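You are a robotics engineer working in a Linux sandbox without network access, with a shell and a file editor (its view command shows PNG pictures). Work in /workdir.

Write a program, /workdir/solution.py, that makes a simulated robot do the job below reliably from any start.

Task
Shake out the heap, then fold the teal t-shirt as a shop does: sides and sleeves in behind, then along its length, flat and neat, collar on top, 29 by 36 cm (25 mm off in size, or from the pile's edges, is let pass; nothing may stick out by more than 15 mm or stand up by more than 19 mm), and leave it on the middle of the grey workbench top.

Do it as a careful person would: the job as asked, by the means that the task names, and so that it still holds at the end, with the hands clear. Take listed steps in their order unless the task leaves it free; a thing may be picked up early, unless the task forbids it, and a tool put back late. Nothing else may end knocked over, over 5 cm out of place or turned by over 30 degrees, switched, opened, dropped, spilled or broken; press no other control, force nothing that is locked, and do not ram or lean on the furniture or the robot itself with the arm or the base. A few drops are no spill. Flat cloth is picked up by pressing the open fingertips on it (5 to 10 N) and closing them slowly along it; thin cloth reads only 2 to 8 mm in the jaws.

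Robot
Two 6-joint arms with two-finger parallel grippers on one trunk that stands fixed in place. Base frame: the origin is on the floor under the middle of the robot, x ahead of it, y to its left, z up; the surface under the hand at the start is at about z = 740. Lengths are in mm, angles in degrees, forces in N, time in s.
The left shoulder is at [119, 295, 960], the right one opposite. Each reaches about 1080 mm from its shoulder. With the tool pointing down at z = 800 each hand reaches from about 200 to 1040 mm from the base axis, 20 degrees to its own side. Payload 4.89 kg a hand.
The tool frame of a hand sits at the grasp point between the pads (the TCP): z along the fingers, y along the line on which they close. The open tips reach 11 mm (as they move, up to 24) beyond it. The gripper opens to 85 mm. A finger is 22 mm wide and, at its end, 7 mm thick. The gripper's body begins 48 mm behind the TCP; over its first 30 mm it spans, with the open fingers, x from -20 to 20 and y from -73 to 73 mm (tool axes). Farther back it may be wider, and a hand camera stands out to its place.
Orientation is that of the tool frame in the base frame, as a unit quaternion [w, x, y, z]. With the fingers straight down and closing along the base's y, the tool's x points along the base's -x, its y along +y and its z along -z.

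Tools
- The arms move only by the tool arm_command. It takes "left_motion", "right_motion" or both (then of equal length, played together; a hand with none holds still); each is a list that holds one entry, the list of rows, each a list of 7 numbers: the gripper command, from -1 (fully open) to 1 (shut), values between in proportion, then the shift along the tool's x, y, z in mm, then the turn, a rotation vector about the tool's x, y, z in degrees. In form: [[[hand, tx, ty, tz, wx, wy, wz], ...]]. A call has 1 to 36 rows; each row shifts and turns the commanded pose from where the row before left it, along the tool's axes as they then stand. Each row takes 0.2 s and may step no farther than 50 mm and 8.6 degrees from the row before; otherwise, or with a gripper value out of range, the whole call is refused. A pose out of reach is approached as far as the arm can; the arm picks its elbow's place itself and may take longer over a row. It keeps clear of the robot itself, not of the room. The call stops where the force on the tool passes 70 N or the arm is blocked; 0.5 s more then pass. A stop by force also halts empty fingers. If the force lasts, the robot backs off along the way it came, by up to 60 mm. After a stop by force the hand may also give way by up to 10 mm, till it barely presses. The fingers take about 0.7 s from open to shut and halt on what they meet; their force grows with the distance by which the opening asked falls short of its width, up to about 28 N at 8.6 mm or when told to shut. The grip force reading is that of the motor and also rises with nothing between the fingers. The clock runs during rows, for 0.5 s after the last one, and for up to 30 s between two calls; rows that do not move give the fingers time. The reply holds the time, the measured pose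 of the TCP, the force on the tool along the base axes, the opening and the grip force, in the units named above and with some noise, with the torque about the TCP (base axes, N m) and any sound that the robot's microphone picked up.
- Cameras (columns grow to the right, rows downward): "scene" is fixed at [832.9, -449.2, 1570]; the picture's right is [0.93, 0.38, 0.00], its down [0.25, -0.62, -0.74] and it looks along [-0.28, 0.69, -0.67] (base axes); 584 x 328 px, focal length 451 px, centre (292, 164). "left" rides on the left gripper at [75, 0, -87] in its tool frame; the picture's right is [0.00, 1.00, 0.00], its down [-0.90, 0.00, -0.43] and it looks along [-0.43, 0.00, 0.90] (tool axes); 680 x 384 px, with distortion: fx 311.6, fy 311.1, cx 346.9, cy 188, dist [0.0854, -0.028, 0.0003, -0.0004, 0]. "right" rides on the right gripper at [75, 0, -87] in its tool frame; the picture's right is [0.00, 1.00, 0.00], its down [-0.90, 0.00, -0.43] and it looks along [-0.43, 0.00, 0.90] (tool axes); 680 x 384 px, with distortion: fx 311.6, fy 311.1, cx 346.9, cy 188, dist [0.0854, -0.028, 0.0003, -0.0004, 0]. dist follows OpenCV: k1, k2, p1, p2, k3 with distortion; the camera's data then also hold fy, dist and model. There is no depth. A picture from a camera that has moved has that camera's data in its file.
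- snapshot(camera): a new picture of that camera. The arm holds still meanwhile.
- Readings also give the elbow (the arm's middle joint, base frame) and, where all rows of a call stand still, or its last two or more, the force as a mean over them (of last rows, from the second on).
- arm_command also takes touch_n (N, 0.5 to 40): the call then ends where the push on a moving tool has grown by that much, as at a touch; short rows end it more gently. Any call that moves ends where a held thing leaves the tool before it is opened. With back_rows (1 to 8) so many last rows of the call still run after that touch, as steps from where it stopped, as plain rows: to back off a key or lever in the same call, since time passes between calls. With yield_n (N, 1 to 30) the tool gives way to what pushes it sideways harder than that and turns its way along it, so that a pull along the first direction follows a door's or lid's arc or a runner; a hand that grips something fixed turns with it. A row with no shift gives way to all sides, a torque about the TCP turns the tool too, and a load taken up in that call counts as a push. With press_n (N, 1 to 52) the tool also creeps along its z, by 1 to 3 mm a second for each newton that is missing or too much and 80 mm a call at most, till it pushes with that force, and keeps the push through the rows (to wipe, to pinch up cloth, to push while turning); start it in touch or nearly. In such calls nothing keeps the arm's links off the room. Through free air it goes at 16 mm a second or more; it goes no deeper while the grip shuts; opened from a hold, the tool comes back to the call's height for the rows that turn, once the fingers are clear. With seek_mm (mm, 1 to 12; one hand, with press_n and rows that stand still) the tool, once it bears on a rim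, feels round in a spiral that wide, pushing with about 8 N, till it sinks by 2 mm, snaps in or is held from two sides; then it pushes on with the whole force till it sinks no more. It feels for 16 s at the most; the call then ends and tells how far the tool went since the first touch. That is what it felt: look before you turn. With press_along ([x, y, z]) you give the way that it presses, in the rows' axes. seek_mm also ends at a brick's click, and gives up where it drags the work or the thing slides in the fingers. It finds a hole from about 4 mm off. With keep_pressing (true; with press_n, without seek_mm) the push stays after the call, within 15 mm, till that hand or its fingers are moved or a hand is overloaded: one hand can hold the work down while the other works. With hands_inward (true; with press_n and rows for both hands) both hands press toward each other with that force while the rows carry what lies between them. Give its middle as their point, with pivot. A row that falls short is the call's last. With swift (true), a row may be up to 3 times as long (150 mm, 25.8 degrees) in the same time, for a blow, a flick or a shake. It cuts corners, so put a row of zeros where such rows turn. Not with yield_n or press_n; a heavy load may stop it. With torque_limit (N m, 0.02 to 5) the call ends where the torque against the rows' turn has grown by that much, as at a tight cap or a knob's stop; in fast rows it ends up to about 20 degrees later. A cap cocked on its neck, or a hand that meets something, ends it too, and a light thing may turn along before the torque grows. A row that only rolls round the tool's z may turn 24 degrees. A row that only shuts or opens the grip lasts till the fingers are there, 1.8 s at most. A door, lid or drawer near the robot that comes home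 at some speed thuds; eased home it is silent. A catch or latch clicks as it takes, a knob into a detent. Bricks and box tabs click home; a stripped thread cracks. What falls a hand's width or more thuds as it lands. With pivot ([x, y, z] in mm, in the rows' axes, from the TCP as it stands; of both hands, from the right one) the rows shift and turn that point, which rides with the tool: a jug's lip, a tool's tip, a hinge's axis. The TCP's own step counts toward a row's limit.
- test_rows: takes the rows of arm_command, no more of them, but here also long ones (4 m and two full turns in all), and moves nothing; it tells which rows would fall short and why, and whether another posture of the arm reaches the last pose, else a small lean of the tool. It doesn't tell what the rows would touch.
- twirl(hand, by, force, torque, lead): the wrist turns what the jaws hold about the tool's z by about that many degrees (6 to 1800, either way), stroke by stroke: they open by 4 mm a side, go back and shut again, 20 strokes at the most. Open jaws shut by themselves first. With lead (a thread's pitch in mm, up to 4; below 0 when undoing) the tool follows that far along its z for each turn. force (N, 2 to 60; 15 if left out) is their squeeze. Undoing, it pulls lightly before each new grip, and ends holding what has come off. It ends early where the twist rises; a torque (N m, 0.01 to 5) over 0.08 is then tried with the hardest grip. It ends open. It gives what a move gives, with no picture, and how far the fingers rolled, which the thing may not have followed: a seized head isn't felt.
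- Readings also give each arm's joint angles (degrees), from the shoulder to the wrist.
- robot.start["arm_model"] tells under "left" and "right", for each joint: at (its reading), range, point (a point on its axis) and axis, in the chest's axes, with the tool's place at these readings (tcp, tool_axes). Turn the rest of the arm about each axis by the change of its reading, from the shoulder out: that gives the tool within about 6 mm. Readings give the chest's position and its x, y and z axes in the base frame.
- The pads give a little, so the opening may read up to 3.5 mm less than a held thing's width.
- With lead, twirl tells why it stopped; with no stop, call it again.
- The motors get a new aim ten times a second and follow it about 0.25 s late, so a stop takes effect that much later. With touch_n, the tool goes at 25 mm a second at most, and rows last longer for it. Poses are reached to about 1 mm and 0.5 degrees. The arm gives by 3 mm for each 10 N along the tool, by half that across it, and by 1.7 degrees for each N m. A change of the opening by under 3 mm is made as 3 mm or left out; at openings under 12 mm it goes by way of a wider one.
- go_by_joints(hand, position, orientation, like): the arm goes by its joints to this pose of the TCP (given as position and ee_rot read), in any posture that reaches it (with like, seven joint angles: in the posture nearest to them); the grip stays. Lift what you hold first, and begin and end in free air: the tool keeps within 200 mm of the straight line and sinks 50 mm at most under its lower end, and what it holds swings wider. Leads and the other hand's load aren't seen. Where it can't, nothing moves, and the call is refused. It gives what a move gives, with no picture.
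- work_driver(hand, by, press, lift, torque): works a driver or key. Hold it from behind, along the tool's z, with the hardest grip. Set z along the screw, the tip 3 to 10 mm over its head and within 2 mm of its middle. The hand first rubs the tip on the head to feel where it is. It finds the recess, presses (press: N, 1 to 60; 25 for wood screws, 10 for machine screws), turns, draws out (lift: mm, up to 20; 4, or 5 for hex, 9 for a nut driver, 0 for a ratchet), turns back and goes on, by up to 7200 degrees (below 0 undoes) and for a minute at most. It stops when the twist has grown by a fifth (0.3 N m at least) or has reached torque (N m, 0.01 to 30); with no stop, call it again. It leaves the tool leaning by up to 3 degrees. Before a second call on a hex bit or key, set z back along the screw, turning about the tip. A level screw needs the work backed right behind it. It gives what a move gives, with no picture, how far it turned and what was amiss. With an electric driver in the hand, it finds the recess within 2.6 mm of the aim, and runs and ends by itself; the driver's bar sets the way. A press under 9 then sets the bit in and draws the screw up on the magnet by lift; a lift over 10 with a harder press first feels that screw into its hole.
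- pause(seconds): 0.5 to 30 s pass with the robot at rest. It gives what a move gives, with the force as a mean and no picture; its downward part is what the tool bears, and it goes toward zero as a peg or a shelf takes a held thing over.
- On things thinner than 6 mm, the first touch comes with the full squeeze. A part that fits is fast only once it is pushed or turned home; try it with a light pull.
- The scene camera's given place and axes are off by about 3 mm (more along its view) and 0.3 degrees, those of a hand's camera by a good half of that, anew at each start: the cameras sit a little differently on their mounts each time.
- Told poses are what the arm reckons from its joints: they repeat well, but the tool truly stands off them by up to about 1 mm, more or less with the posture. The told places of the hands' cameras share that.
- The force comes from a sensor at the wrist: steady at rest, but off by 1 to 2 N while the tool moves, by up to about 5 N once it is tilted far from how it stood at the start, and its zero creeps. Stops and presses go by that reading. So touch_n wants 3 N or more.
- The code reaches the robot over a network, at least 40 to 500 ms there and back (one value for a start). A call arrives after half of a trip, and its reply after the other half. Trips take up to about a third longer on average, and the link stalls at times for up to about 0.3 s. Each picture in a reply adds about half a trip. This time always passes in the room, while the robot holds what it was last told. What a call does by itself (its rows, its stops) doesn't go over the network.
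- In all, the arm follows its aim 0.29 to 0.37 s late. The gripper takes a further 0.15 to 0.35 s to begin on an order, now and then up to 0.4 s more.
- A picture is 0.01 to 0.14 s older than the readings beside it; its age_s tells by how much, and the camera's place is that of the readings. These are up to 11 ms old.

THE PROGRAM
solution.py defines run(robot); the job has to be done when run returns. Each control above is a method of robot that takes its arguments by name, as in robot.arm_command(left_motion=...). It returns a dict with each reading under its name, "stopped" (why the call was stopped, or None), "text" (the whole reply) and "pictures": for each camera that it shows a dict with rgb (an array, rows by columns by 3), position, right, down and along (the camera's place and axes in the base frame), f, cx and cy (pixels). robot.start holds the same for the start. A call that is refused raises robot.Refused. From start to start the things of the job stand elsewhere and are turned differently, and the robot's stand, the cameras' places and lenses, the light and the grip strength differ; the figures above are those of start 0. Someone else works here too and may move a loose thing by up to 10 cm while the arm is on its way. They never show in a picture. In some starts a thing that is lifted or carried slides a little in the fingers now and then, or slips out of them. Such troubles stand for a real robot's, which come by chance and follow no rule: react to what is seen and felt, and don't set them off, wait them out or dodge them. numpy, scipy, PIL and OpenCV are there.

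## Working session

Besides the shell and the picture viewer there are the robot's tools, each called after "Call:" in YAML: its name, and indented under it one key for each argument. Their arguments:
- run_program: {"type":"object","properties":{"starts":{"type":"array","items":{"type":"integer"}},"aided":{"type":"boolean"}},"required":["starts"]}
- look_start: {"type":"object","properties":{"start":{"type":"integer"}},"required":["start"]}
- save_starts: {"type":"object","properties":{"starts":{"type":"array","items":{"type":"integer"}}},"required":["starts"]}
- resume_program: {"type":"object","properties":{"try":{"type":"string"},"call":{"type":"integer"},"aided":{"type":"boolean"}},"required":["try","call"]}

Start 0 reads:
time: 0.0
left_position: [485.7, 472.4, 1055.5]
left_ee_rot: [0.0, 0.001, 1.0, 0.0]
left_wrist_force: [0.0, 0.0, 0.0]
left_moment: [0.0, 0.0, 0.0]
left_width: 85.3
left_grasp_force: 0.1
left_joint angles: [-25.3, -10.4, 0.0, 112.2, 101.9, 90.0, -25.3]
left_elbow: [-6.0, 381.0, 1378.0]
right_position: [559.4, -31.4, 1046.5]
right_ee_rot: [0.0, 0.001, 1.0, 0.001]
right_wrist_force: [0.0, 0.0, 0.0]
right_moment: [0.0, 0.0, 0.0]
right_width: 85.3
right_grasp_force: 0.0
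right_joint angles: [25.6, 18.3, 0.0, 82.7, 101.1, 90.0, 25.7]
right_elbow: [177.0, -356.0, 1362.9]
chest position: [-0.0, 0.1, 960.1]
chest axes: [[1.0, -0.0004, 0.0], [0.0004, 1.0, 0.0], [0.0, 0.0, 1.0]]
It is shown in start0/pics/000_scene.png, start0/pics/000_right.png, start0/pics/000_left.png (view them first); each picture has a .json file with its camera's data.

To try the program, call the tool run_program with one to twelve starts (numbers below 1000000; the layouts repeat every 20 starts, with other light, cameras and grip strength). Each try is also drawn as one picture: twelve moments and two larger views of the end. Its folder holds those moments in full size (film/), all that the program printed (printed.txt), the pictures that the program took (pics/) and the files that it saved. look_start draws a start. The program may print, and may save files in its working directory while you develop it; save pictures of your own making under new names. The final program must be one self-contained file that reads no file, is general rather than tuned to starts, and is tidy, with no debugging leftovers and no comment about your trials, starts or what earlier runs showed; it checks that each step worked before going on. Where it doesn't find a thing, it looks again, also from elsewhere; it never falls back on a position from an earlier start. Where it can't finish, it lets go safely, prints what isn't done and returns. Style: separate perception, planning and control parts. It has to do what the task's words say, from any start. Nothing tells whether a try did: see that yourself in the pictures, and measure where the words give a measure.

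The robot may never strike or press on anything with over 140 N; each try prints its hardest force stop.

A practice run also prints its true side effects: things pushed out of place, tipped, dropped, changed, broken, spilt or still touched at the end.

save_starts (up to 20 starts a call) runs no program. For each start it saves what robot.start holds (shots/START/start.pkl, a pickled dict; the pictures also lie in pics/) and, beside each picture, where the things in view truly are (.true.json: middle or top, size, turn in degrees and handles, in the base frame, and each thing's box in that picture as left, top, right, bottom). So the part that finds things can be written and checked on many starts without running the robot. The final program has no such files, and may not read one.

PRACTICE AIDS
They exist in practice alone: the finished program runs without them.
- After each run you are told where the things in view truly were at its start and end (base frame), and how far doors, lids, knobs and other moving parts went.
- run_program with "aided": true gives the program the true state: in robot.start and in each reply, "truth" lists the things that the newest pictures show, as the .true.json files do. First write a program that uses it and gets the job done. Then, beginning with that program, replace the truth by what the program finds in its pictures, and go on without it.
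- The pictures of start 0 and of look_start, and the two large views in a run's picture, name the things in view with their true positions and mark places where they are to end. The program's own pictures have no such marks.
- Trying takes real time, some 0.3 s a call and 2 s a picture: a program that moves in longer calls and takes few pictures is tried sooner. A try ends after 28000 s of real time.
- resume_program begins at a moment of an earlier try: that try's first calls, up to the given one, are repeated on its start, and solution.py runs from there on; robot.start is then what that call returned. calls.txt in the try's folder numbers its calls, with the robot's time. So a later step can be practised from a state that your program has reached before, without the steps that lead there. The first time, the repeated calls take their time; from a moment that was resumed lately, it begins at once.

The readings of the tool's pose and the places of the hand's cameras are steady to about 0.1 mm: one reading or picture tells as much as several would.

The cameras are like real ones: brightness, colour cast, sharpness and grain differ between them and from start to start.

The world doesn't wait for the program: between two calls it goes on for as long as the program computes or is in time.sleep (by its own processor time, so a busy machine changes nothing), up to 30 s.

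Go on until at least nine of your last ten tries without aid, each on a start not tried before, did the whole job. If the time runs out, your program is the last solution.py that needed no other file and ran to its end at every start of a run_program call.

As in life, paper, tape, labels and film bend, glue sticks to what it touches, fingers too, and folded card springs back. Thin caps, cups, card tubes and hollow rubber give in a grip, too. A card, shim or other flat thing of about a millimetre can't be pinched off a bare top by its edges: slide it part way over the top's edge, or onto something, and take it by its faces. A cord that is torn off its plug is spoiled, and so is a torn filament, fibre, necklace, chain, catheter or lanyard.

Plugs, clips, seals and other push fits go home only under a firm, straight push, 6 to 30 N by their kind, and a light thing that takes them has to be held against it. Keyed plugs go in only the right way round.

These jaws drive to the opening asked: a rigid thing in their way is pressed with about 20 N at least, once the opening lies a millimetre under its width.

```bash
cd /workdir; ls -laR . | head -50; cat start0/pics/*.json; nproc; free -g; python3 -V; pip list 2>/dev/null
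```

```text
.:
total 16
drwxr-xr-x  4 agent agent 4096 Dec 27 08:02 .
drwxr-xr-x 22 root  root  4096 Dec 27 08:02 ..
drwxr-xr-x  2 agent agent 4096 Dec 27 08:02 pics
drwxr-xr-x  3 agent agent 4096 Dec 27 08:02 start0

./pics:
total 8
drwxr-xr-x 2 agent agent 4096 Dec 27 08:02 .
drwxr-xr-x 4 agent agent 4096 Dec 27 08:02 ..

./start0:
total 12
drwxr-xr-x 3 agent agent 4096 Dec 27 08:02 .
drwxr-xr-x 4 agent agent 4096 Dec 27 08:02 ..
drwxr-xr-x 2 agent agent 4096 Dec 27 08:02 pics

./start0/pics:
total 988
drwxr-xr-x 2 agent agent   4096 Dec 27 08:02 .
drwxr-xr-x 3 agent agent   4096 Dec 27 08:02 ..
-rw-r--r-- 1 agent agent    269 Jan  1  1970 000_left.json
-rw-r--r-- 1 agent agent 337645 Jan  1  1970 000_left.png
-rw-r--r-- 1 agent agent    272 Jan  1  1970 000_right.json
-rw-r--r-- 1 agent agent 349611 Jan  1  1970 000_right.png
-rw-r--r-- 1 agent agent    195 Jan  1  1970 000_scene.json
-rw-r--r-- 1 agent agent 295352 Jan  1  1970 000_scene.png
{"position": [410.3, 473.4, 1142.4], "right": [0.0004, 1.0, 0.0006], "down": [0.9024, -0.0006, 0.431], "along": [0.431, 0.0004, -0.9024], "f": 311.6, "cx": 346.9, "cy": 188.0, "fy": 311.1, "dist": [0.0854, -0.028, 0.0003, -0.0004, 0], "model": "radial", "age_s": 0.033}{"position": [484.9, -32.0, 1133.0], "right": [-0.0004, 1.0, 0.0019], "down": [0.9022, -0.0004, 0.4314], "along": [0.4314, 0.0019, -0.9022], "f": 311.6, "cx": 346.9, "cy": 188.0, "fy": 311.1, "dist": [0.0854, -0.028, 0.0003, -0.0004, 0], "model": "radial", "age_s": 0.032}{"position": [832.9, -449.2, 1570.0], "right": [0.9251, 0.3798, 0.0], "down": [0.2542, -0.619, -0.7431], "along": [-0.2823, 0.6874, -0.6691], "f": 450.6, "cx": 292.0, "cy": 164.0, "age_s": 0.089}2
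               total        used        free      shared  buff/cache   available
Mem:               3           0           3           0           0           3
Swap:              0           0           0
Python 3.13.15
```

View /workdir/start0/pics/000_scene.png

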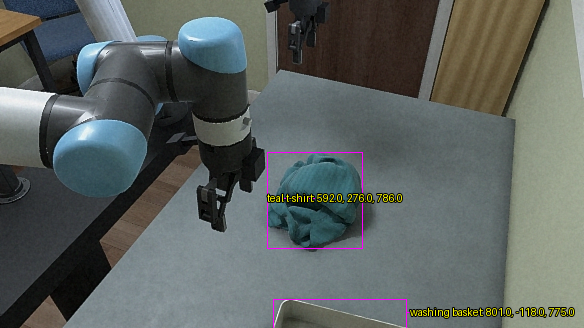

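View /workdir/start0/pics/000_right.png

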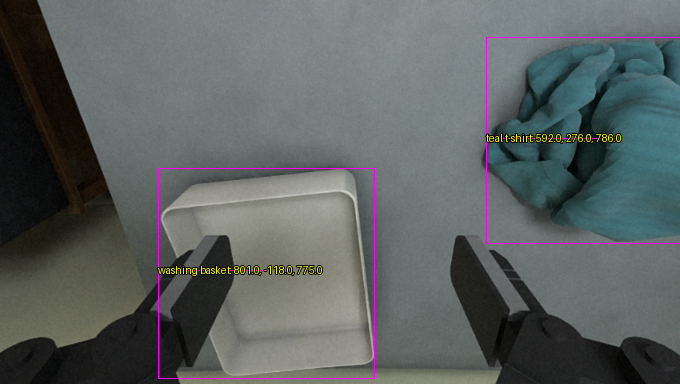

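View /workdir/start0/pics/000_left.png

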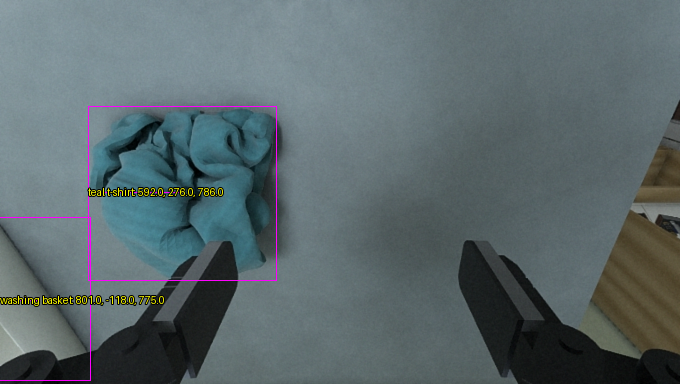

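Call:
save_starts:
  starts: [0,1,2,3,4,5,6,7,8,9,10,11,12,13,14,15,16,17,18,19]

```text
shots/0: start.pkl, pics/000_scene.true.json, pics/000_right.true.json, pics/000_left.true.json
shots/1: start.pkl, pics/000_scene.true.json, pics/000_right.true.json, pics/000_left.true.json
shots/2: start.pkl, pics/000_scene.true.json, pics/000_right.true.json, pics/000_left.true.json
shots/3: start.pkl, pics/000_scene.true.json, pics/000_right.true.json, pics/000_left.true.json
shots/4: start.pkl, pics/000_scene.true.json, pics/000_right.true.json, pics/000_left.true.json
shots/5: start.pkl, pics/000_scene.true.json, pics/000_right.true.json, pics/000_left.true.json
shots/6: start.pkl, pics/000_scene.true.json, pics/000_right.true.json, pics/000_left.true.json
shots/7: start.pkl, pics/000_scene.true.json, pics/000_right.true.json, pics/000_left.true.json
shots/8: start.pkl, pics/000_scene.true.json, pics/000_right.true.json, pics/000_left.true.json
shots/9: start.pkl, pics/000_scene.true.json, pics/000_right.true.json, pics/000_left.true.json
shots/10: start.pkl, pics/000_scene.true.json, pics/000_right.true.json, pics/000_left.true.json
shots/11: start.pkl, pics/000_scene.true.json, pics/000_right.true.json, pics/000_left.true.json
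shots/12: start.pkl, pics/000_scene.true.json, pics/000_right.true.json, pics/000_left.true.json
shots/13: start.pkl, pics/000_scene.true.json, pics/000_right.true.json, pics/000_left.true.json
shots/14: start.pkl, pics/000_scene.true.json, pics/000_right.true.json, pics/000_left.true.json
shots/15: start.pkl, pics/000_scene.true.json, pics/000_right.true.json, pics/000_left.true.json
shots/16: start.pkl, pics/000_scene.true.json, pics/000_right.true.json, pics/000_left.true.json
shots/17: start.pkl, pics/000_scene.true.json, pics/000_right.true.json, pics/000_left.true.json
shots/18: start.pkl, pics/000_scene.true.json, pics/000_right.true.json, pics/000_left.true.json
shots/19: start.pkl, pics/000_scene.true.json, pics/000_right.true.json, pics/000_left.true.json
```

```bash
cd /workdir; python3 -c "
import numpy, scipy, cv2, PIL; print(numpy.__version__, scipy.__version__, cv2.__version__, PIL.__version__)
import pkgutil; print([m.name for m in pkgutil.iter_modules() if 'site-packages' in str(m.module_finder)])"; which gcc g++ cc clang
```

```text
2.3.5 1.16.1 4.12.0 12.3.0
['OpenGL', 'PIL', 'absl', 'etils', 'fsspec', 'glfw', 'importlib_resources', 'mujoco', 'numpy', 'scipy', 'typing_extensions', 'zipp']which: no gcc in (/usr/local/sbin:/usr/local/bin:/usr/sbin:/usr/bin:/sbin:/bin)
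which: no g++ in (/usr/local/sbin:/usr/local/bin:/usr/sbin:/usr/bin:/sbin:/bin)
which: no cc in (/usr/local/sbin:/usr/local/bin:/usr/sbin:/usr/bin:/sbin:/bin)
which: no clang in (/usr/local/sbin:/usr/local/bin:/usr/sbin:/usr/bin:/sbin:/bin)
```

```bash
cd /workdir; ls shots/0/pics; cat shots/0/pics/*.true.json; python3 -c "
import pickle
s=pickle.load(open('shots/0/start.pkl','rb'))
for k,v in s.items():
    if k=='pictures':
        for c,p in v.items(): print(c,{a:(b if a!='rgb' else b.shape) for a,b in p.items()})
    else: print(k,v)
"
mkdir -p dev; cat > dev/mont.py <<'E'
import cv2,numpy as np,sys
def mont(ims,cols,out,scale=1.0,labels=None):
    ims=[cv2.imread(i) if isinstance(i,str) else i for i in ims]
    ims=[cv2.cvtColor(i,cv2.COLOR_GRAY2BGR) if i.ndim==2 else i for i in ims]
    ims=[cv2.resize(i,None,fx=scale,fy=scale,interpolation=cv2.INTER_AREA if scale<1 else cv2.INTER_CUBIC) if scale!=1 else i.copy() for i in ims]
    h=max(i.shape[0] for i in ims); w=max(i.shape[1] for i in ims)
    rows=(len(ims)+cols-1)//cols
    M=np.zeros((rows*h,cols*w,3),np.uint8)
    for k,i in enumerate(ims):
        if labels: cv2.putText(i,str(labels[k]),(4,14),cv2.FONT_HERSHEY_SIMPLEX,0.5,(0,255,255),1)
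        M[k//cols*h:k//cols*h+i.shape[0],k%cols*w:k%cols*w+i.shape[1]]=i
    cv2.imwrite(out,M)
if __name__=='__main__':
    import os
    mont(sys.argv[4:],int(sys.argv[2]),sys.argv[1],float(sys.argv[3]),[os.path.basename(a)[:-4] for a in sys.argv[4:]])
E
python3 -c "
import sys; sys.path.insert(0,'dev')
from mont import *
mont(['shots/%d/pics/000_scene.png'%i for i in range(20)],4,'/tmp/m.png',0.8,list(range(20)))
"
```

```text
000_left.json
000_left.png
000_left.true.json
000_right.json
000_right.png
000_right.true.json
000_scene.json
000_scene.png
000_scene.true.json
{"time_s": 0.0, "things": [{"name": "teal t-shirt", "centre": [592.0, 276.0, 786.0], "corners": [[637.0, 159.0, 750.0], [679.0, 362.0, 808.0], [497.0, 377.0, 755.0], [511.0, 181.0, 745.0]], "top_z": 881.0, "own_corners": [[494.0, 319.0, 742.0], [525.0, 300.0, 741.0], [495.0, 237.0, 770.0], [496.0, 250.0, 744.0]], "lies_open": 0.12, "neck": [650.0, 255.0, 819.0], "box": [88, 106, 276, 280]}, {"name": "washing basket", "centre": [801.0, -118.0, 775.0], "size": [300.0, 232.0, 70.0], "yaw": -173.0, "tilt": 0, "foot_top_z": [740.0, 810.0], "box": [-16, 217, 90, 380]}]}{"time_s": 0.0, "things": [{"name": "teal t-shirt", "centre": [592.0, 276.0, 786.0], "corners": [[637.0, 159.0, 750.0], [679.0, 362.0, 808.0], [497.0, 377.0, 755.0], [511.0, 181.0, 745.0]], "top_z": 881.0, "own_corners": [[494.0, 319.0, 742.0], [525.0, 300.0, 741.0], [495.0, 237.0, 770.0], [496.0, 250.0, 744.0]], "lies_open": 0.12, "neck": [650.0, 255.0, 819.0], "box": [486, 37, 709, 243]}, {"name": "washing basket", "centre": [801.0, -118.0, 775.0], "size": [300.0, 232.0, 70.0], "yaw": -173.0, "tilt": 0, "foot_top_z": [740.0, 810.0], "box": [158, 168, 374, 378]}]}{"time_s": 0.0, "things": [{"name": "teal t-shirt", "centre": [592.0, 276.0, 786.0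], "corners": [[637.0, 159.0, 750.0], [679.0, 362.0, 808.0], [497.0, 377.0, 755.0], [511.0, 181.0, 745.0]], "top_z": 881.0, "own_corners": [[494.0, 319.0, 742.0], [525.0, 300.0, 741.0], [495.0, 237.0, 770.0], [496.0, 250.0, 744.0]], "lies_open": 0.12, "neck": [650.0, 255.0, 819.0], "box": [267, 152, 362, 248]}, {"name": "washing basket", "centre": [801.0, -118.0, 775.0], "size": [300.0, 232.0, 70.0], "yaw": -173.0, "tilt": 0, "foot_top_z": [740.0, 810.0], "box": [273, 299, 406, 328]}]}stopped None
text time: 0.0
left_position: [485.7, 472.4, 1055.5]
left_ee_rot: [0.0, 0.001, 1.0, 0.0]
left_wrist_force: [0.0, 0.0, 0.0]
left_moment: [0.0, 0.0, 0.0]
left_width: 85.3
left_grasp_force: 0.1
left_joint angles: [-25.3, -10.4, 0.0, 112.2, 101.9, 90.0, -25.3]
left_elbow: [-6.0, 381.0, 1378.0]
right_position: [559.4, -31.4, 1046.5]
right_ee_rot: [0.0, 0.001, 1.0, 0.001]
right_wrist_force: [0.0, 0.0, 0.0]
right_moment: [0.0, 0.0, 0.0]
right_width: 85.3
right_grasp_force: 0.0
right_joint angles: [25.6, 18.3, 0.0, 82.7, 101.1, 90.0, 25.7]
right_elbow: [177.0, -356.0, 1362.9]
chest position: [-0.0, 0.1, 960.1]
chest axes: [[1.0, -0.0004, 0.0], [0.0004, 1.0, 0.0], [0.0, 0.0, 1.0]]
time 0.0
left_position [485.7, 472.4, 1055.5]
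left_ee_rot [0.0, 0.001, 1.0, 0.0]
left_wrist_force [0.0, 0.0, 0.0]
left_moment [0.0, 0.0, 0.0]
left_width 85.3
left_grasp_force 0.1
left_joint angles [-25.3, -10.4, 0.0, 112.2, 101.9, 90.0, -25.3]
left_elbow [-6.0, 381.0, 1378.0]
right_position [559.4, -31.4, 1046.5]
right_ee_rot [0.0, 0.001, 1.0, 0.001]
right_wrist_force [0.0, 0.0, 0.0]
right_moment [0.0, 0.0, 0.0]
right_width 85.3
right_grasp_force 0.0
right_joint angles [25.6, 18.3, 0.0, 82.7, 101.1, 90.0, 25.7]
right_elbow [177.0, -356.0, 1362.9]
chest position [-0.0, 0.1, 960.1]
chest axes [[1.0, -0.0004, 0.0], [0.0004, 1.0, 0.0], [0.0, 0.0, 1.0]]
scene {'position': array([ 832.9, -449.2, 1570. ]), 'right': array([0.9251, 0.3798, 0.    ]), 'down': array([ 0.2542, -0.619 , -0.7431]), 'along': array([-0.2823,  0.6874, -0.6691]), 'f': 450.6, 'cx': 292.0, 'cy': 164.0, 'age_s': 0.089, 'rgb': (328, 584, 3)}
right {'position': array([ 484.9,  -32. , 1133. ]), 'right': array([-4.0e-04,  1.0e+00,  1.9e-03]), 'down': array([ 9.022e-01, -4.000e-04,  4.314e-01]), 'along': array([ 0.4314,  0.0019, -0.9022]), 'f': 311.6, 'cx': 346.9, 'cy': 188.0, 'fy': 311.1, 'dist': array([ 0.0854, -0.028 ,  0.0003, -0.0004,  0.    ]), 'model': 'radial', 'age_s': 0.032, 'rgb': (384, 680, 3)}
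left {'position': array([ 410.3,  473.4, 1142.4]), 'right': array([4.e-04, 1.e+00, 6.e-04]), 'down': array([ 9.024e-01, -6.000e-04,  4.310e-01]), 'along': array([ 4.310e-01,  4.000e-04, -9.024e-01]), 'f': 311.6, 'cx': 346.9, 'cy': 188.0, 'fy': 311.1, 'dist': array([ 0.0854, -0.028 ,  0.0003, -0.0004,  0.    ]), 'model': 'radial', 'age_s': 0.033, 'rgb': (384, 680, 3)}
arm_model {'left': {'at': [-25.25, -10.36, 0.0, 112.21, 101.86, 90.01, -25.32], 'range': [[-170.0, 170.0], [-95.0, 112.0], [0.0, 0.0], [2.0, 164.0], [-66.0, 273.0], [-170.0, 170.0], [-175.0, 175.0]], 'point': [[60.0, 420.0, 0.0], [118.9, 295.2, 0.0], [118.9, 295.2, 0.0], [-6.1, 381.1, 418.1], [340.9, 544.7, 337.5], [395.0, 429.9, 337.5], [485.5, 472.6, 237.5]], 'axis': [[0.0, 0.0, -1.0], [-0.4266, 0.9044, 0.0], [0.0, 0.0, 0.0], [-0.4266, 0.9044, 0.0], [0.4266, -0.9044, 0.0], [0.9044, 0.4266, 0.0], [0.0, -0.0001, 1.0]], 'slides': [False, False, False, False, False, False, False], 'tcp': [485.5, 472.6, 95.5], 'tool_axes': [[-1.0, 0.0012, 0.0], [0.0012, 1.0, 0.0001], [0.0, 0.0001, -1.0]]}, 'right': {'at': [25.64, 18.32, 0.0, 82.73, 101.1, 89.95, 25.67], 'range': [[-170.0, 170.0], [-95.0, 112.0], [0.0, 0.0], [2.0, 164.0], [-66.0, 273.0], [-170.0, 170.0], [-175.0, 175.0]], 'point': [[60.0, -420.0, 0.0], [0.3, -295.6, 0.0], [0.3, -295.6, 0.0], [177.4, -355.9, 403.5], [524.2, -189.4, 328.4], [469.3, -74.9, 328.4], [559.5, -31.5, 228.5]], 'axis': [[0.0, 0.0, 1.0], [-0.4328, 0.9015, 0.0], [0.0, 0.0, 0.0], [-0.4328, 0.9015, 0.0], [0.4328, -0.9015, 0.0], [-0.9015, -0.4328, -0.001], [0.0005, 0.0012, -1.0]], 'slides': [False, False, False, False, False, False, False], 'tcp': [559.5, -31.3, 86.4], 'tool_axes': [[-1.0, 0.0005, -0.0005], [0.0005, 1.0, 0.0012], [0.0005, 0.0012, -1.0]]}}
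```

View /tmp/m.png

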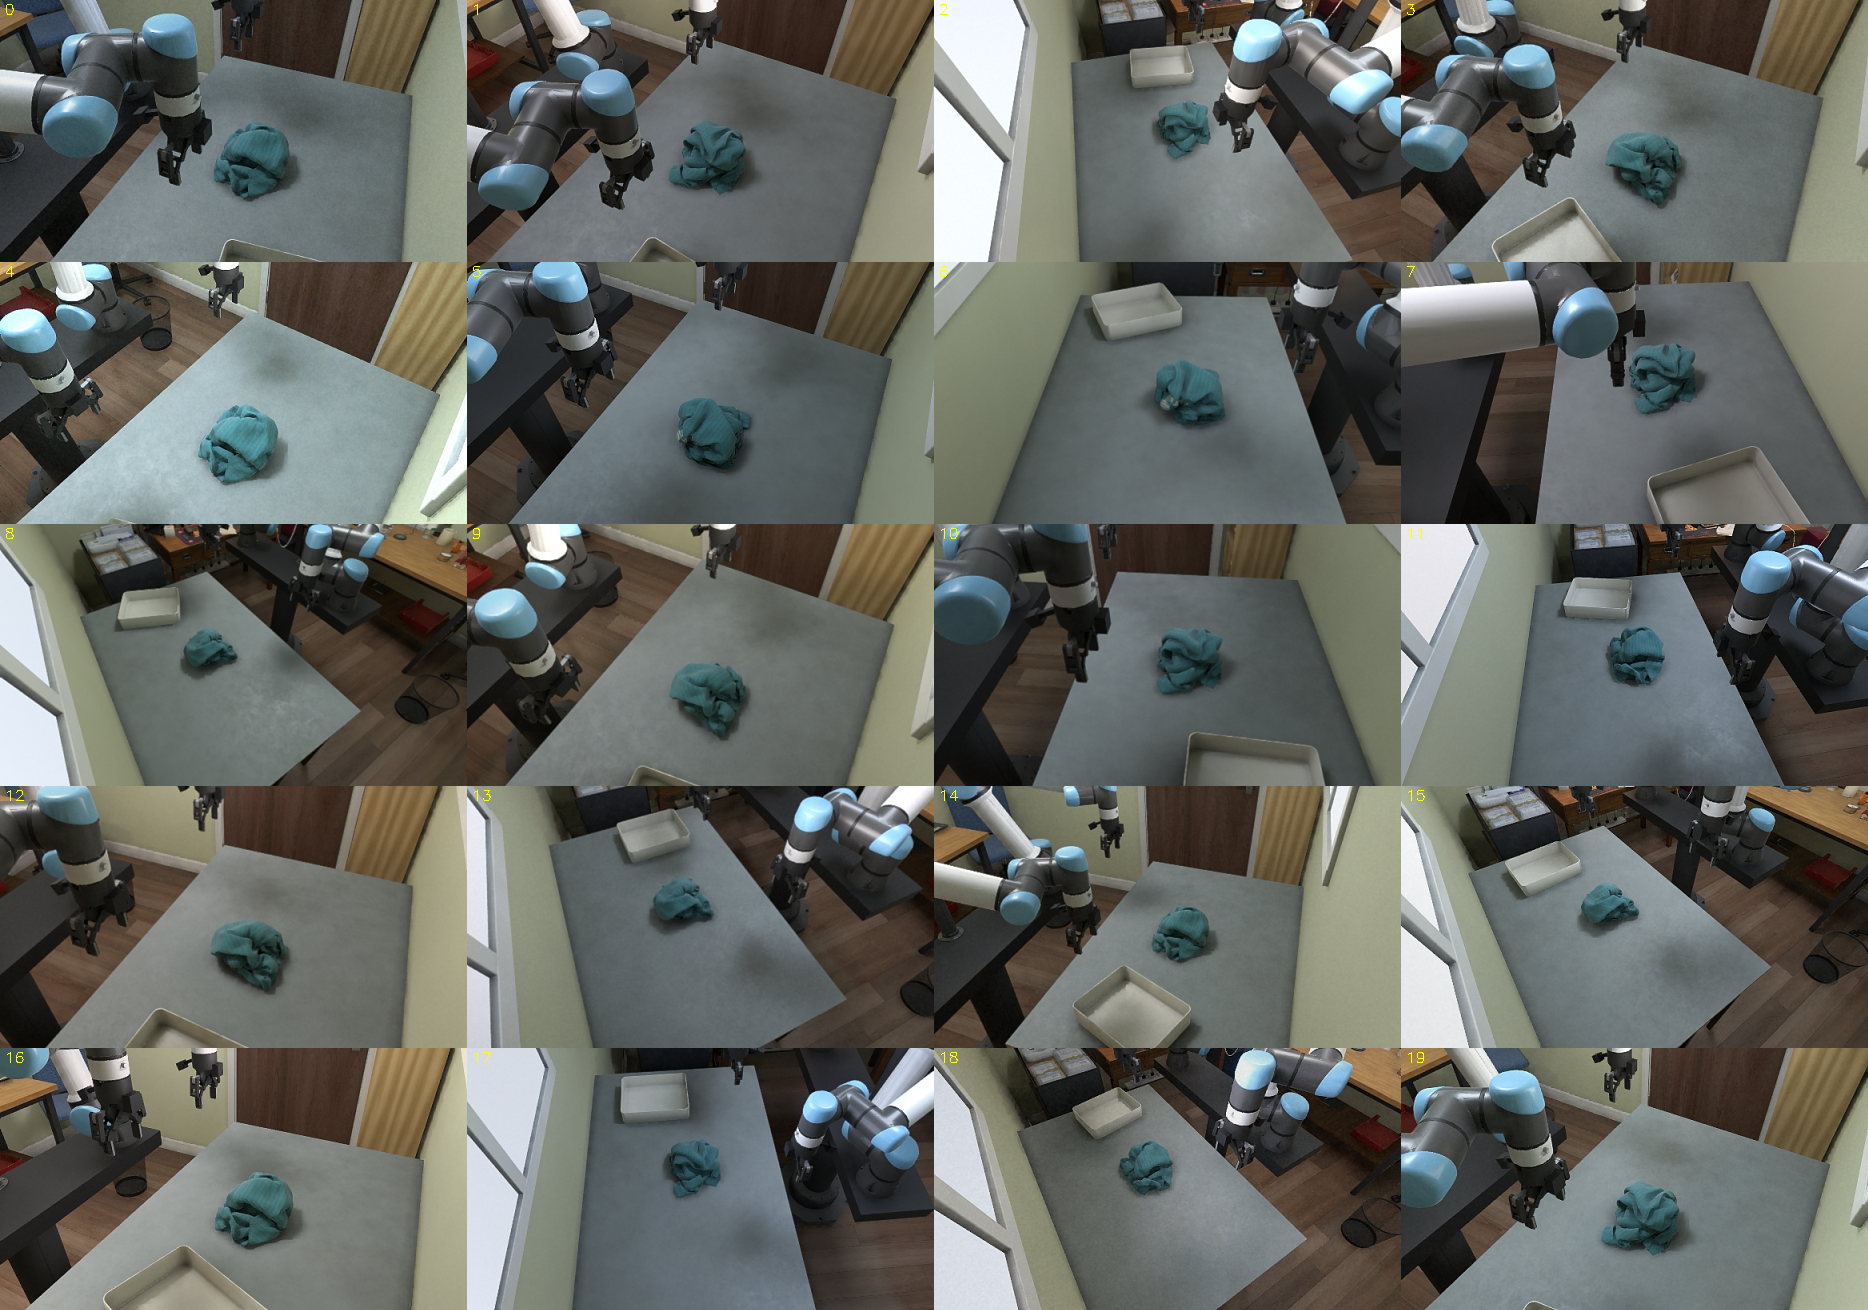

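```bash
cd /workdir; cat > dev/t1.py <<'E'
import pickle,json,numpy as np,cv2,sys
sys.path.insert(0,'dev')
from mont import *
def proj(c,P):
    d=P-c['position']; z=d@c['along']; x=d@c['right']/z; y=d@c['down']/z
    ok=z>1
    if 'dist' in c:
        k1,k2,p1,p2,k3=c['dist']; r2=x*x+y*y; g=1+k1*r2+k2*r2*r2+k3*r2**3
        ok&=r2<2.0
        x,y=x*g+2*p1*x*y+p2*(r2+2*x*x),y*g+p1*(r2+2*y*y)+2*p2*x*y
    u=c['f']*x+c['cx']; v=c.get('fy',c['f'])*y+c['cy']
    u[~ok]=-9;return u,v
ims=[]
for i in range(20):
    s=pickle.load(open('shots/%d/start.pkl'%i,'rb'))
    t=json.load(open('shots/%d/pics/000_scene.true.json'%i))
    print(i,s['left_position'],s['right_position'],s['chest position'],s['pictures']['scene']['position'],s['pictures']['scene']['f'],s['pictures']['scene']['rgb'].shape,s['pictures']['left']['f'],s['pictures']['left']['rgb'].shape)
    for th in t['things']: print('    ',{k:v for k,v in th.items() if k not in('box','corners')})
    X,Y=np.meshgrid(np.arange(1200,0,-4.),np.arange(1200,-600,-4.),indexing='ij')
    P=np.stack([X,Y,X*0+740],-1)
    c=s['pictures']['scene']; u,v=proj(c,P)
    im=cv2.remap(c['rgb'][...,::-1],u.astype('f4'),v.astype('f4'),cv2.INTER_LINEAR)
    for x in range(0,1200,200): im[min(299,(1200-x)//4),::3]=255
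    for y in range(-400,1200,200): im[::3,(1200-y)//4]=255
    ims.append(im)
mont(ims,4,'/tmp/m.png',1,list(range(20)))
E
python3 dev/t1.py
```

```text
0 [485.7, 472.4, 1055.5] [559.4, -31.4, 1046.5] [-0.0, 0.1, 960.1] [ 832.9 -449.2 1570. ] 450.6 (328, 584, 3) 311.6 (384, 680, 3)
     {'name': 'teal t-shirt', 'centre': [592.0, 276.0, 786.0], 'top_z': 881.0, 'own_corners': [[494.0, 319.0, 742.0], [525.0, 300.0, 741.0], [495.0, 237.0, 770.0], [496.0, 250.0, 744.0]], 'lies_open': 0.12, 'neck': [650.0, 255.0, 819.0]}
     {'name': 'washing basket', 'centre': [801.0, -118.0, 775.0], 'size': [300.0, 232.0, 70.0], 'yaw': -173.0, 'tilt': 0, 'foot_top_z': [740.0, 810.0]}
1 [461.8, 453.2, 999.4] [559.4, -31.0, 983.8] [-0.0, 0.1, 960.0] [ 899.8 -337.9 1645.9] 450.6 (328, 584, 3) 311.6 (384, 680, 3)
     {'name': 'teal t-shirt', 'centre': [589.0, 285.0, 781.0], 'top_z': 871.0, 'own_corners': [[494.0, 272.0, 749.0], [597.0, 307.0, 741.0], [503.0, 178.0, 748.0], [514.0, 349.0, 741.0]], 'lies_open': 0.12, 'neck': [695.0, 250.0, 744.0]}
     {'name': 'washing basket', 'centre': [735.0, -160.0, 775.0], 'size': [300.0, 232.0, 70.0], 'yaw': 178.0, 'tilt': 0, 'foot_top_z': [740.0, 810.0]}
2 [625.4, 399.9, 1063.4] [543.8, -137.7, 1071.5] [-0.1, 0.2, 960.1] [ 887.7  773.  1607. ] 327.0 (328, 584, 3) 311.6 (384, 680, 3)
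     {'name': 'teal t-shirt', 'centre': [651.0, 105.0, 781.0], 'top_z': 871.0, 'own_corners': [[746.0, 117.0, 749.0], [643.0, 83.0, 741.0], [738.0, 212.0, 748.0], [726.0, 40.0, 741.0]], 'lies_open': 0.12, 'neck': [545.0, 139.0, 744.0]}
     {'name': 'washing basket', 'centre': [647.0, -302.0, 775.0], 'size': [300.0, 232.0, 70.0], 'yaw': 173.0, 'tilt': 0, 'foot_top_z': [740.0, 810.0]}
3 [598.3, 415.8, 1004.3] [649.5, -52.8, 1001.4] [-0.2, 0.1, 960.0] [1026.7 -409.1 1636.9] 450.6 (328, 584, 3) 311.6 (384, 680, 3)
     {'name': 'teal t-shirt', 'centre': [749.0, 213.0, 786.0], 'top_z': 881.0, 'own_corners': [[847.0, 171.0, 742.0], [815.0, 189.0, 741.0], [845.0, 253.0, 770.0], [844.0, 239.0, 744.0]], 'lies_open': 0.12, 'neck': [691.0, 235.0, 819.0]}
     {'name': 'washing basket', 'centre': [716.0, -173.0, 775.0], 'size': [300.0, 232.0, 70.0], 'yaw': 154.0, 'tilt': 0, 'foot_top_z': [740.0, 810.0]}
4 [564.3, 532.2, 1019.2] [560.0, -30.2, 1033.7] [0.1, -0.3, 960.0] [1123.5 -216.2 1720.3] 450.6 (328, 584, 3) 311.6 (384, 680, 3)
     {'name': 'teal t-shirt', 'centre': [792.0, 276.0, 786.0], 'top_z': 881.0, 'own_corners': [[694.0, 318.0, 742.0], [725.0, 300.0, 741.0], [695.0, 237.0, 770.0], [696.0, 250.0, 744.0]], 'lies_open': 0.12, 'neck': [850.0, 255.0, 819.0]}
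     {'name': 'washing basket', 'centre': [851.0, -168.0, 775.0], 'size': [300.0, 232.0, 70.0], 'yaw': -159.0, 'tilt': 0, 'foot_top_z': [740.0, 810.0]}
5 [650.5, 386.6, 1041.6] [553.4, -89.0, 1073.2] [-0.0, -0.1, 960.0] [ 992.6 -448.4 1691.3] 450.6 (328, 584, 3) 311.6 (384, 680, 3)
     {'name': 'teal t-shirt', 'centre': [751.0, 105.0, 781.0], 'top_z': 871.0, 'own_corners': [[846.0, 117.0, 749.0], [743.0, 82.0, 741.0], [838.0, 212.0, 748.0], [826.0, 40.0, 741.0]], 'lies_open': 0.12, 'neck': [645.0, 139.0, 744.0]}
6 [410.7, 435.2, 996.6] [560.6, -7.9, 1012.8] [0.0, 0.2, 959.9] [ 695.  1105.7 1516.6] 450.6 (328, 584, 3) 311.6 (384, 680, 3)
     {'name': 'teal t-shirt', 'centre': [639.0, 335.0, 781.0], 'top_z': 871.0, 'own_corners': [[544.0, 322.0, 749.0], [647.0, 357.0, 741.0], [553.0, 228.0, 748.0], [564.0, 399.0, 741.0]], 'lies_open': 0.12, 'neck': [745.0, 301.0, 744.0]}
     {'name': 'washing basket', 'centre': [839.0, -122.0, 775.0], 'size': [300.0, 232.0, 70.0], 'yaw': -157.0, 'tilt': 0, 'foot_top_z': [740.0, 810.0]}
7 [533.1, 360.9, 978.8] [554.5, -78.0, 1066.0] [0.1, 0.0, 960.1] [ 560.5 -597.  1555.9] 437.6 (328, 584, 3) 311.6 (384, 680, 3)
     {'name': 'teal t-shirt', 'centre': [689.0, 185.0, 781.0], 'top_z': 871.0, 'own_corners': [[594.0, 172.0, 749.0], [697.0, 207.0, 741.0], [603.0, 78.0, 748.0], [614.0, 249.0, 741.0]], 'lies_open': 0.12, 'neck': [795.0, 150.0, 744.0]}
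     {'name': 'washing basket', 'centre': [781.0, -268.0, 775.0], 'size': [300.0, 232.0, 70.0], 'yaw': -165.0, 'tilt': 0, 'foot_top_z': [740.0, 810.0]}
8 [421.7, 434.7, 974.5] [558.3, -45.2, 1035.8] [0.1, -0.1, 960.0] [1091.1  925.9 1588.2] 290.7 (328, 584, 3) 311.6 (384, 680, 3)
     {'name': 'teal t-shirt', 'centre': [792.0, 276.0, 786.0], 'top_z': 881.0, 'own_corners': [[694.0, 318.0, 742.0], [725.0, 300.0, 741.0], [695.0, 237.0, 770.0], [696.0, 250.0, 744.0]], 'lies_open': 0.12, 'neck': [850.0, 255.0, 819.0]}
9 [631.3, 497.6, 1013.4] [550.3, -108.7, 1040.9] [0.0, 0.1, 959.9] [1004.  -309.3 1720.1] 450.6 (328, 584, 3) 311.6 (384, 680, 3)
     {'name': 'teal t-shirt', 'centre': [749.0, 213.0, 786.0], 'top_z': 881.0, 'own_corners': [[847.0, 171.0, 742.0], [815.0, 189.0, 741.0], [845.0, 253.0, 770.0], [844.0, 239.0, 744.0]], 'lies_open': 0.12, 'neck': [691.0, 235.0, 819.0]}
     {'name': 'washing basket', 'centre': [863.0, -173.0, 775.0], 'size': [300.0, 232.0, 70.0], 'yaw': -171.0, 'tilt': 0, 'foot_top_z': [740.0, 810.0]}
10 [486.3, 343.4, 1048.5] [542.8, -140.0, 1042.0] [-0.1, -0.1, 959.9] [ 742.  -633.8 1518.4] 433.6 (328, 584, 3) 311.6 (384, 680, 3)
     {'name': 'teal t-shirt', 'centre': [739.0, 185.0, 781.0], 'top_z': 871.0, 'own_corners': [[644.0, 172.0, 749.0], [747.0, 207.0, 741.0], [653.0, 77.0, 748.0], [664.0, 249.0, 741.0]], 'lies_open': 0.12, 'neck': [845.0, 150.0, 744.0]}
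11 [562.0, 528.1, 1050.2] [554.1, -84.8, 1050.3] [-0.2, 0.1, 960.1] [ 868.5  925.8 1595.8] 343.2 (328, 584, 3) 311.6 (384, 680, 3)
     {'name': 'teal t-shirt', 'centre': [749.0, 213.0, 786.0], 'top_z': 881.0, 'own_corners': [[847.0, 171.0, 742.0], [815.0, 189.0, 741.0], [845.0, 253.0, 770.0], [844.0, 239.0, 744.0]], 'lies_open': 0.12, 'neck': [691.0, 235.0, 819.0]}
     {'name': 'washing basket', 'centre': [864.0, -186.0, 775.0], 'size': [300.0, 232.0, 70.0], 'yaw': 166.0, 'tilt': 0, 'foot_top_z': [740.0, 810.0]}
12 [515.5, 535.8, 1048.9] [560.2, -17.4, 1058.5] [0.1, -0.1, 960.0] [ 995.2 -403.  1561. ] 450.6 (328, 584, 3) 311.6 (384, 680, 3)
     {'name': 'teal t-shirt', 'centre': [749.0, 313.0, 786.0], 'top_z': 881.0, 'own_corners': [[847.0, 271.0, 742.0], [815.0, 289.0, 741.0], [845.0, 353.0, 770.0], [844.0, 339.0, 744.0]], 'lies_open': 0.12, 'neck': [691.0, 335.0, 819.0]}
     {'name': 'washing basket', 'centre': [758.0, -111.0, 775.0], 'size': [300.0, 232.0, 70.0], 'yaw': 176.0, 'tilt': 0, 'foot_top_z': [740.0, 810.0]}
13 [529.1, 420.9, 976.1] [598.3, -59.4, 983.5] [0.0, -0.1, 960.2] [1005.4  809.2 1633.8] 334.0 (328, 584, 3) 311.6 (384, 680, 3)
     {'name': 'teal t-shirt', 'centre': [792.0, 176.0, 786.0], 'top_z': 881.0, 'own_corners': [[693.0, 218.0, 742.0], [725.0, 200.0, 741.0], [695.0, 137.0, 770.0], [696.0, 150.0, 744.0]], 'lies_open': 0.12, 'neck': [850.0, 155.0, 819.0]}
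     {'name': 'washing basket', 'centre': [757.0, -261.0, 775.0], 'size': [300.0, 232.0, 70.0], 'yaw': 180.0, 'tilt': 0, 'foot_top_z': [740.0, 810.0]}
14 [386.3, 491.0, 1003.7] [559.2, -40.7, 979.4] [0.1, 0.1, 960.0] [1070.5 -738.  1691.4] 450.6 (328, 584, 3) 311.6 (384, 680, 3)
     {'name': 'teal t-shirt', 'centre': [741.0, 326.0, 786.0], 'top_z': 881.0, 'own_corners': [[643.0, 369.0, 742.0], [675.0, 350.0, 741.0], [645.0, 287.0, 770.0], [646.0, 300.0, 744.0]], 'lies_open': 0.12, 'neck': [800.0, 305.0, 819.0]}
     {'name': 'washing basket', 'centre': [722.0, -97.0, 775.0], 'size': [300.0, 232.0, 70.0], 'yaw': 160.0, 'tilt': 0, 'foot_top_z': [740.0, 810.0]}
15 [552.8, 520.2, 1074.9] [656.4, -97.9, 992.4] [-0.0, 0.0, 960.1] [1122.7  936.6 1560.6] 306.7 (328, 584, 3) 311.6 (384, 680, 3)
     {'name': 'teal t-shirt', 'centre': [792.0, 276.0, 786.0], 'top_z': 881.0, 'own_corners': [[694.0, 318.0, 742.0], [725.0, 300.0, 741.0], [695.0, 237.0, 770.0], [696.0, 250.0, 744.0]], 'lies_open': 0.12, 'neck': [850.0, 255.0, 819.0]}
     {'name': 'washing basket', 'centre': [918.0, -127.0, 775.0], 'size': [300.0, 232.0, 70.0], 'yaw': -177.0, 'tilt': 0, 'foot_top_z': [740.0, 810.0]}
16 [458.0, 431.3, 1022.9] [473.4, 30.6, 1071.6] [0.0, 0.0, 960.1] [1008.1 -512.2 1453.9] 450.6 (328, 584, 3) 311.6 (384, 680, 3)
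     {'name': 'teal t-shirt', 'centre': [692.0, 276.0, 786.0], 'top_z': 881.0, 'own_corners': [[594.0, 318.0, 742.0], [625.0, 300.0, 741.0], [595.0, 237.0, 770.0], [596.0, 250.0, 744.0]], 'lies_open': 0.12, 'neck': [750.0, 255.0, 819.0]}
     {'name': 'washing basket', 'centre': [707.0, -123.0, 775.0], 'size': [300.0, 232.0, 70.0], 'yaw': 161.0, 'tilt': 0, 'foot_top_z': [740.0, 810.0]}
17 [437.8, 477.1, 1028.0] [561.1, -6.0, 995.5] [0.1, -0.0, 960.0] [ 801.1 1097.  1972. ] 450.6 (328, 584, 3) 311.6 (384, 680, 3)
     {'name': 'teal t-shirt', 'centre': [751.0, 255.0, 781.0], 'top_z': 871.0, 'own_corners': [[846.0, 268.0, 749.0], [743.0, 233.0, 741.0], [837.0, 362.0, 748.0], [826.0, 191.0, 741.0]], 'lies_open': 0.12, 'neck': [645.0, 289.0, 744.0]}
     {'name': 'washing basket', 'centre': [898.0, -130.0, 775.0], 'size': [300.0, 232.0, 70.0], 'yaw': -180.0, 'tilt': 0, 'foot_top_z': [740.0, 810.0]}
18 [520.8, 524.3, 1075.0] [558.8, -38.1, 1066.8] [0.1, -0.0, 960.0] [ 937.9  837.4 1625.3] 302.9 (328, 584, 3) 311.6 (384, 680, 3)
     {'name': 'teal t-shirt', 'centre': [649.0, 213.0, 786.0], 'top_z': 881.0, 'own_corners': [[747.0, 171.0, 742.0], [715.0, 189.0, 741.0], [745.0, 253.0, 770.0], [744.0, 239.0, 744.0]], 'lies_open': 0.12, 'neck': [591.0, 235.0, 819.0]}
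     {'name': 'washing basket', 'centre': [636.0, -240.0, 775.0], 'size': [300.0, 232.0, 70.0], 'yaw': -172.0, 'tilt': 0, 'foot_top_z': [740.0, 810.0]}
19 [406.9, 576.0, 1005.5] [559.7, 35.8, 1049.0] [0.1, -0.1, 960.0] [ 967.3 -306.8 1621.3] 450.6 (328, 584, 3) 311.6 (384, 680, 3)
     {'name': 'teal t-shirt', 'centre': [640.0, 335.0, 781.0], 'top_z': 871.0, 'own_corners': [[544.0, 322.0, 749.0], [647.0, 357.0, 741.0], [553.0, 228.0, 748.0], [564.0, 399.0, 741.0]], 'lies_open': 0.12, 'neck': [745.0, 300.0, 744.0]}
     {'name': 'washing basket', 'centre': [707.0, -155.0, 775.0], 'size': [300.0, 232.0, 70.0], 'yaw': -172.0, 'tilt': 0, 'foot_top_z': [740.0, 810.0]}
```

View /tmp/m.png

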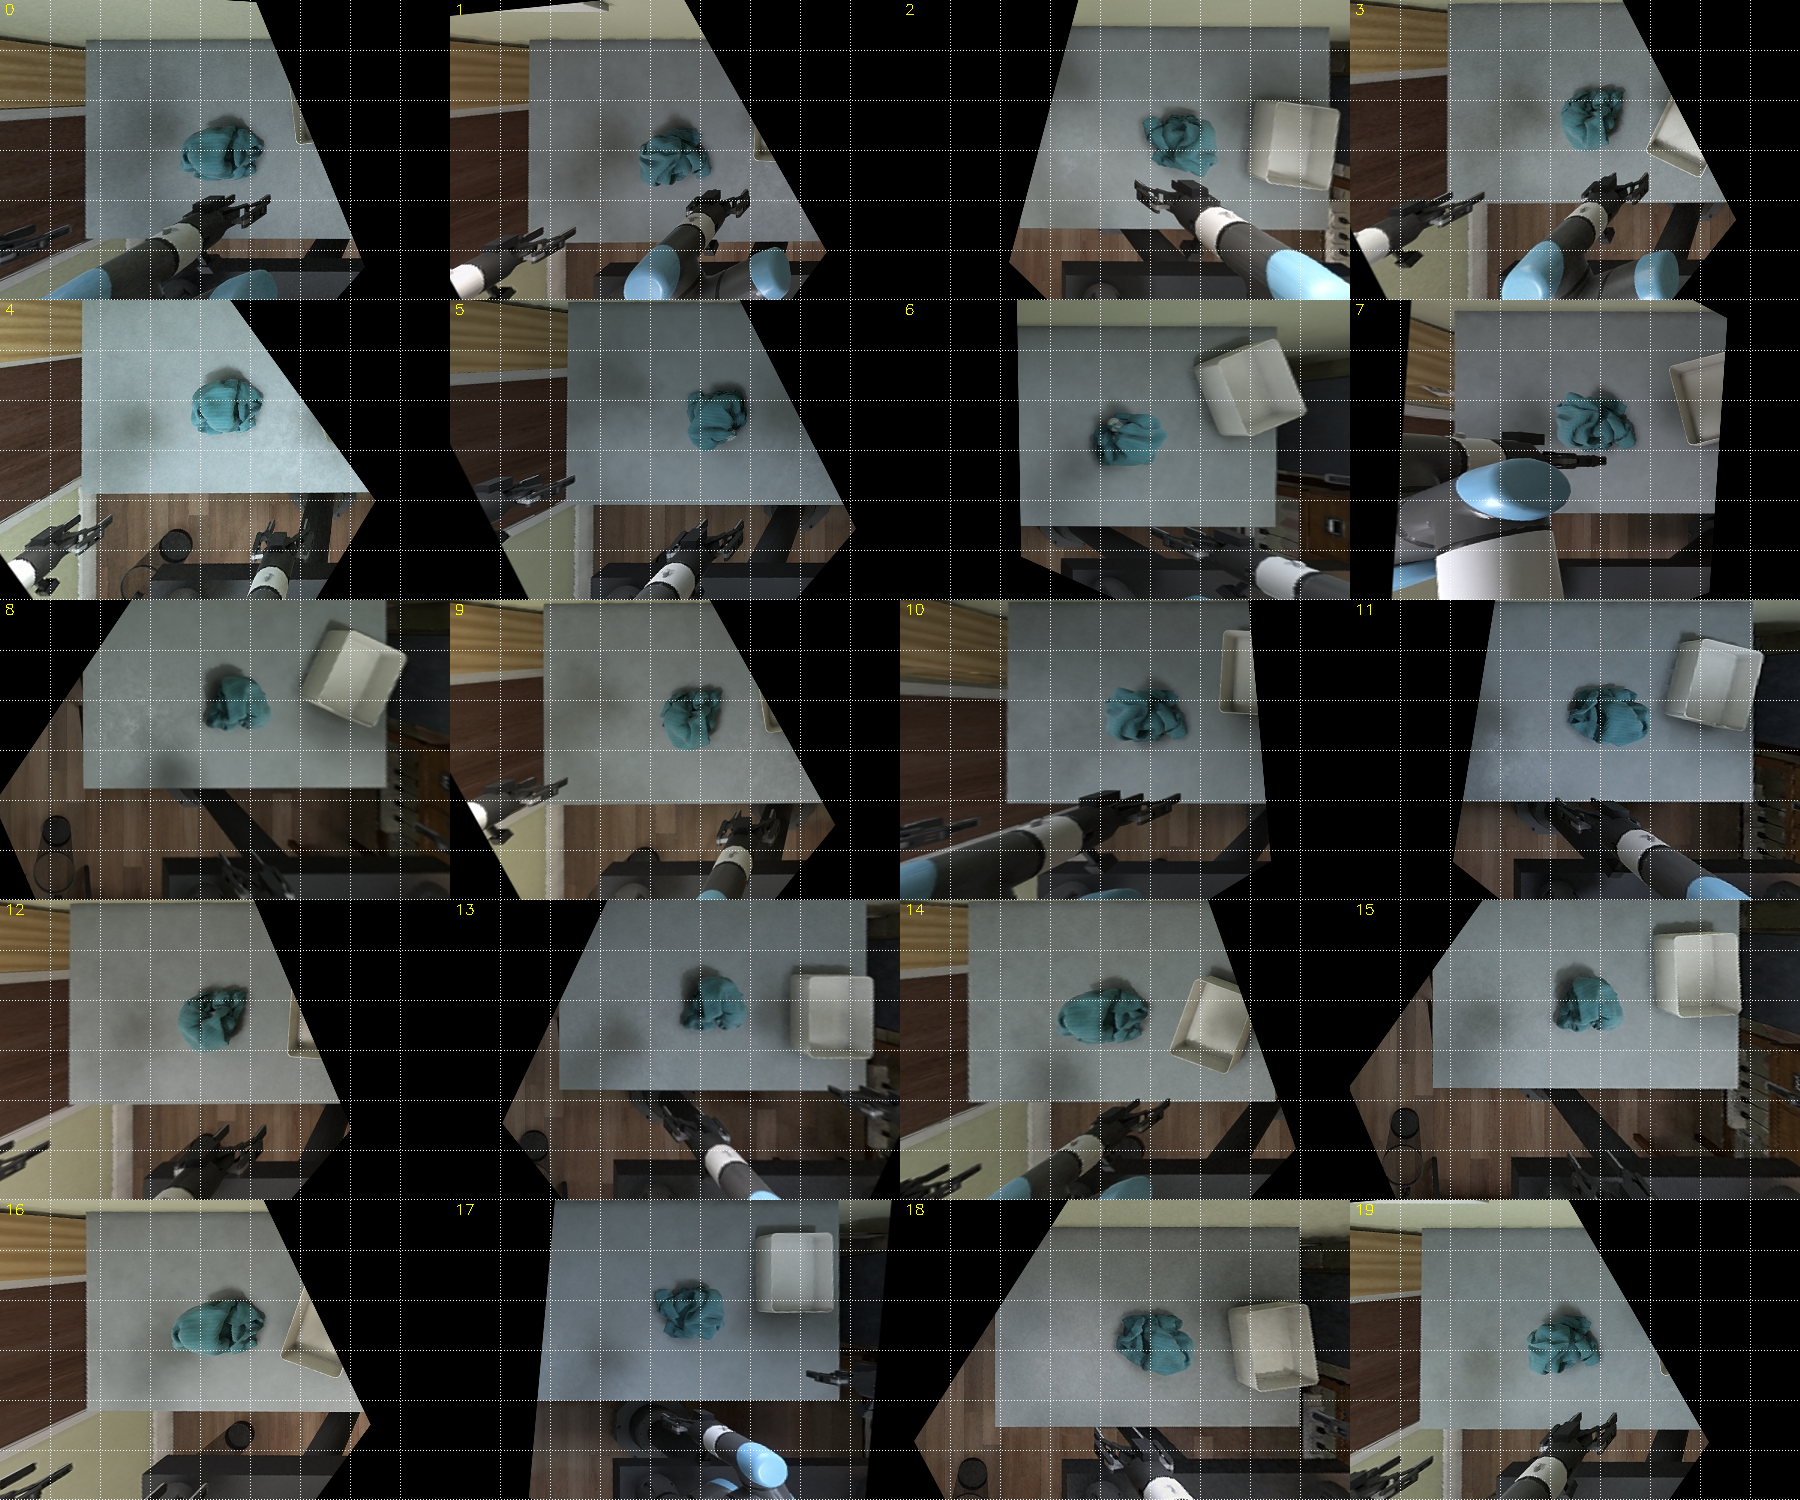

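```bash
cd /workdir; python3 -c "
import sys,pickle; sys.path.insert(0,'dev')
from mont import *
ims=[]
for i in [0,1,2,3,5,6]:
    s=pickle.load(open('shots/%d/start.pkl'%i,'rb'))
    ims+=[s['pictures'][c]['rgb'][...,::-1] for c in ('left','right')]
mont(ims,3,'/tmp/m.png',1)
"
```

```text
(no output)
```

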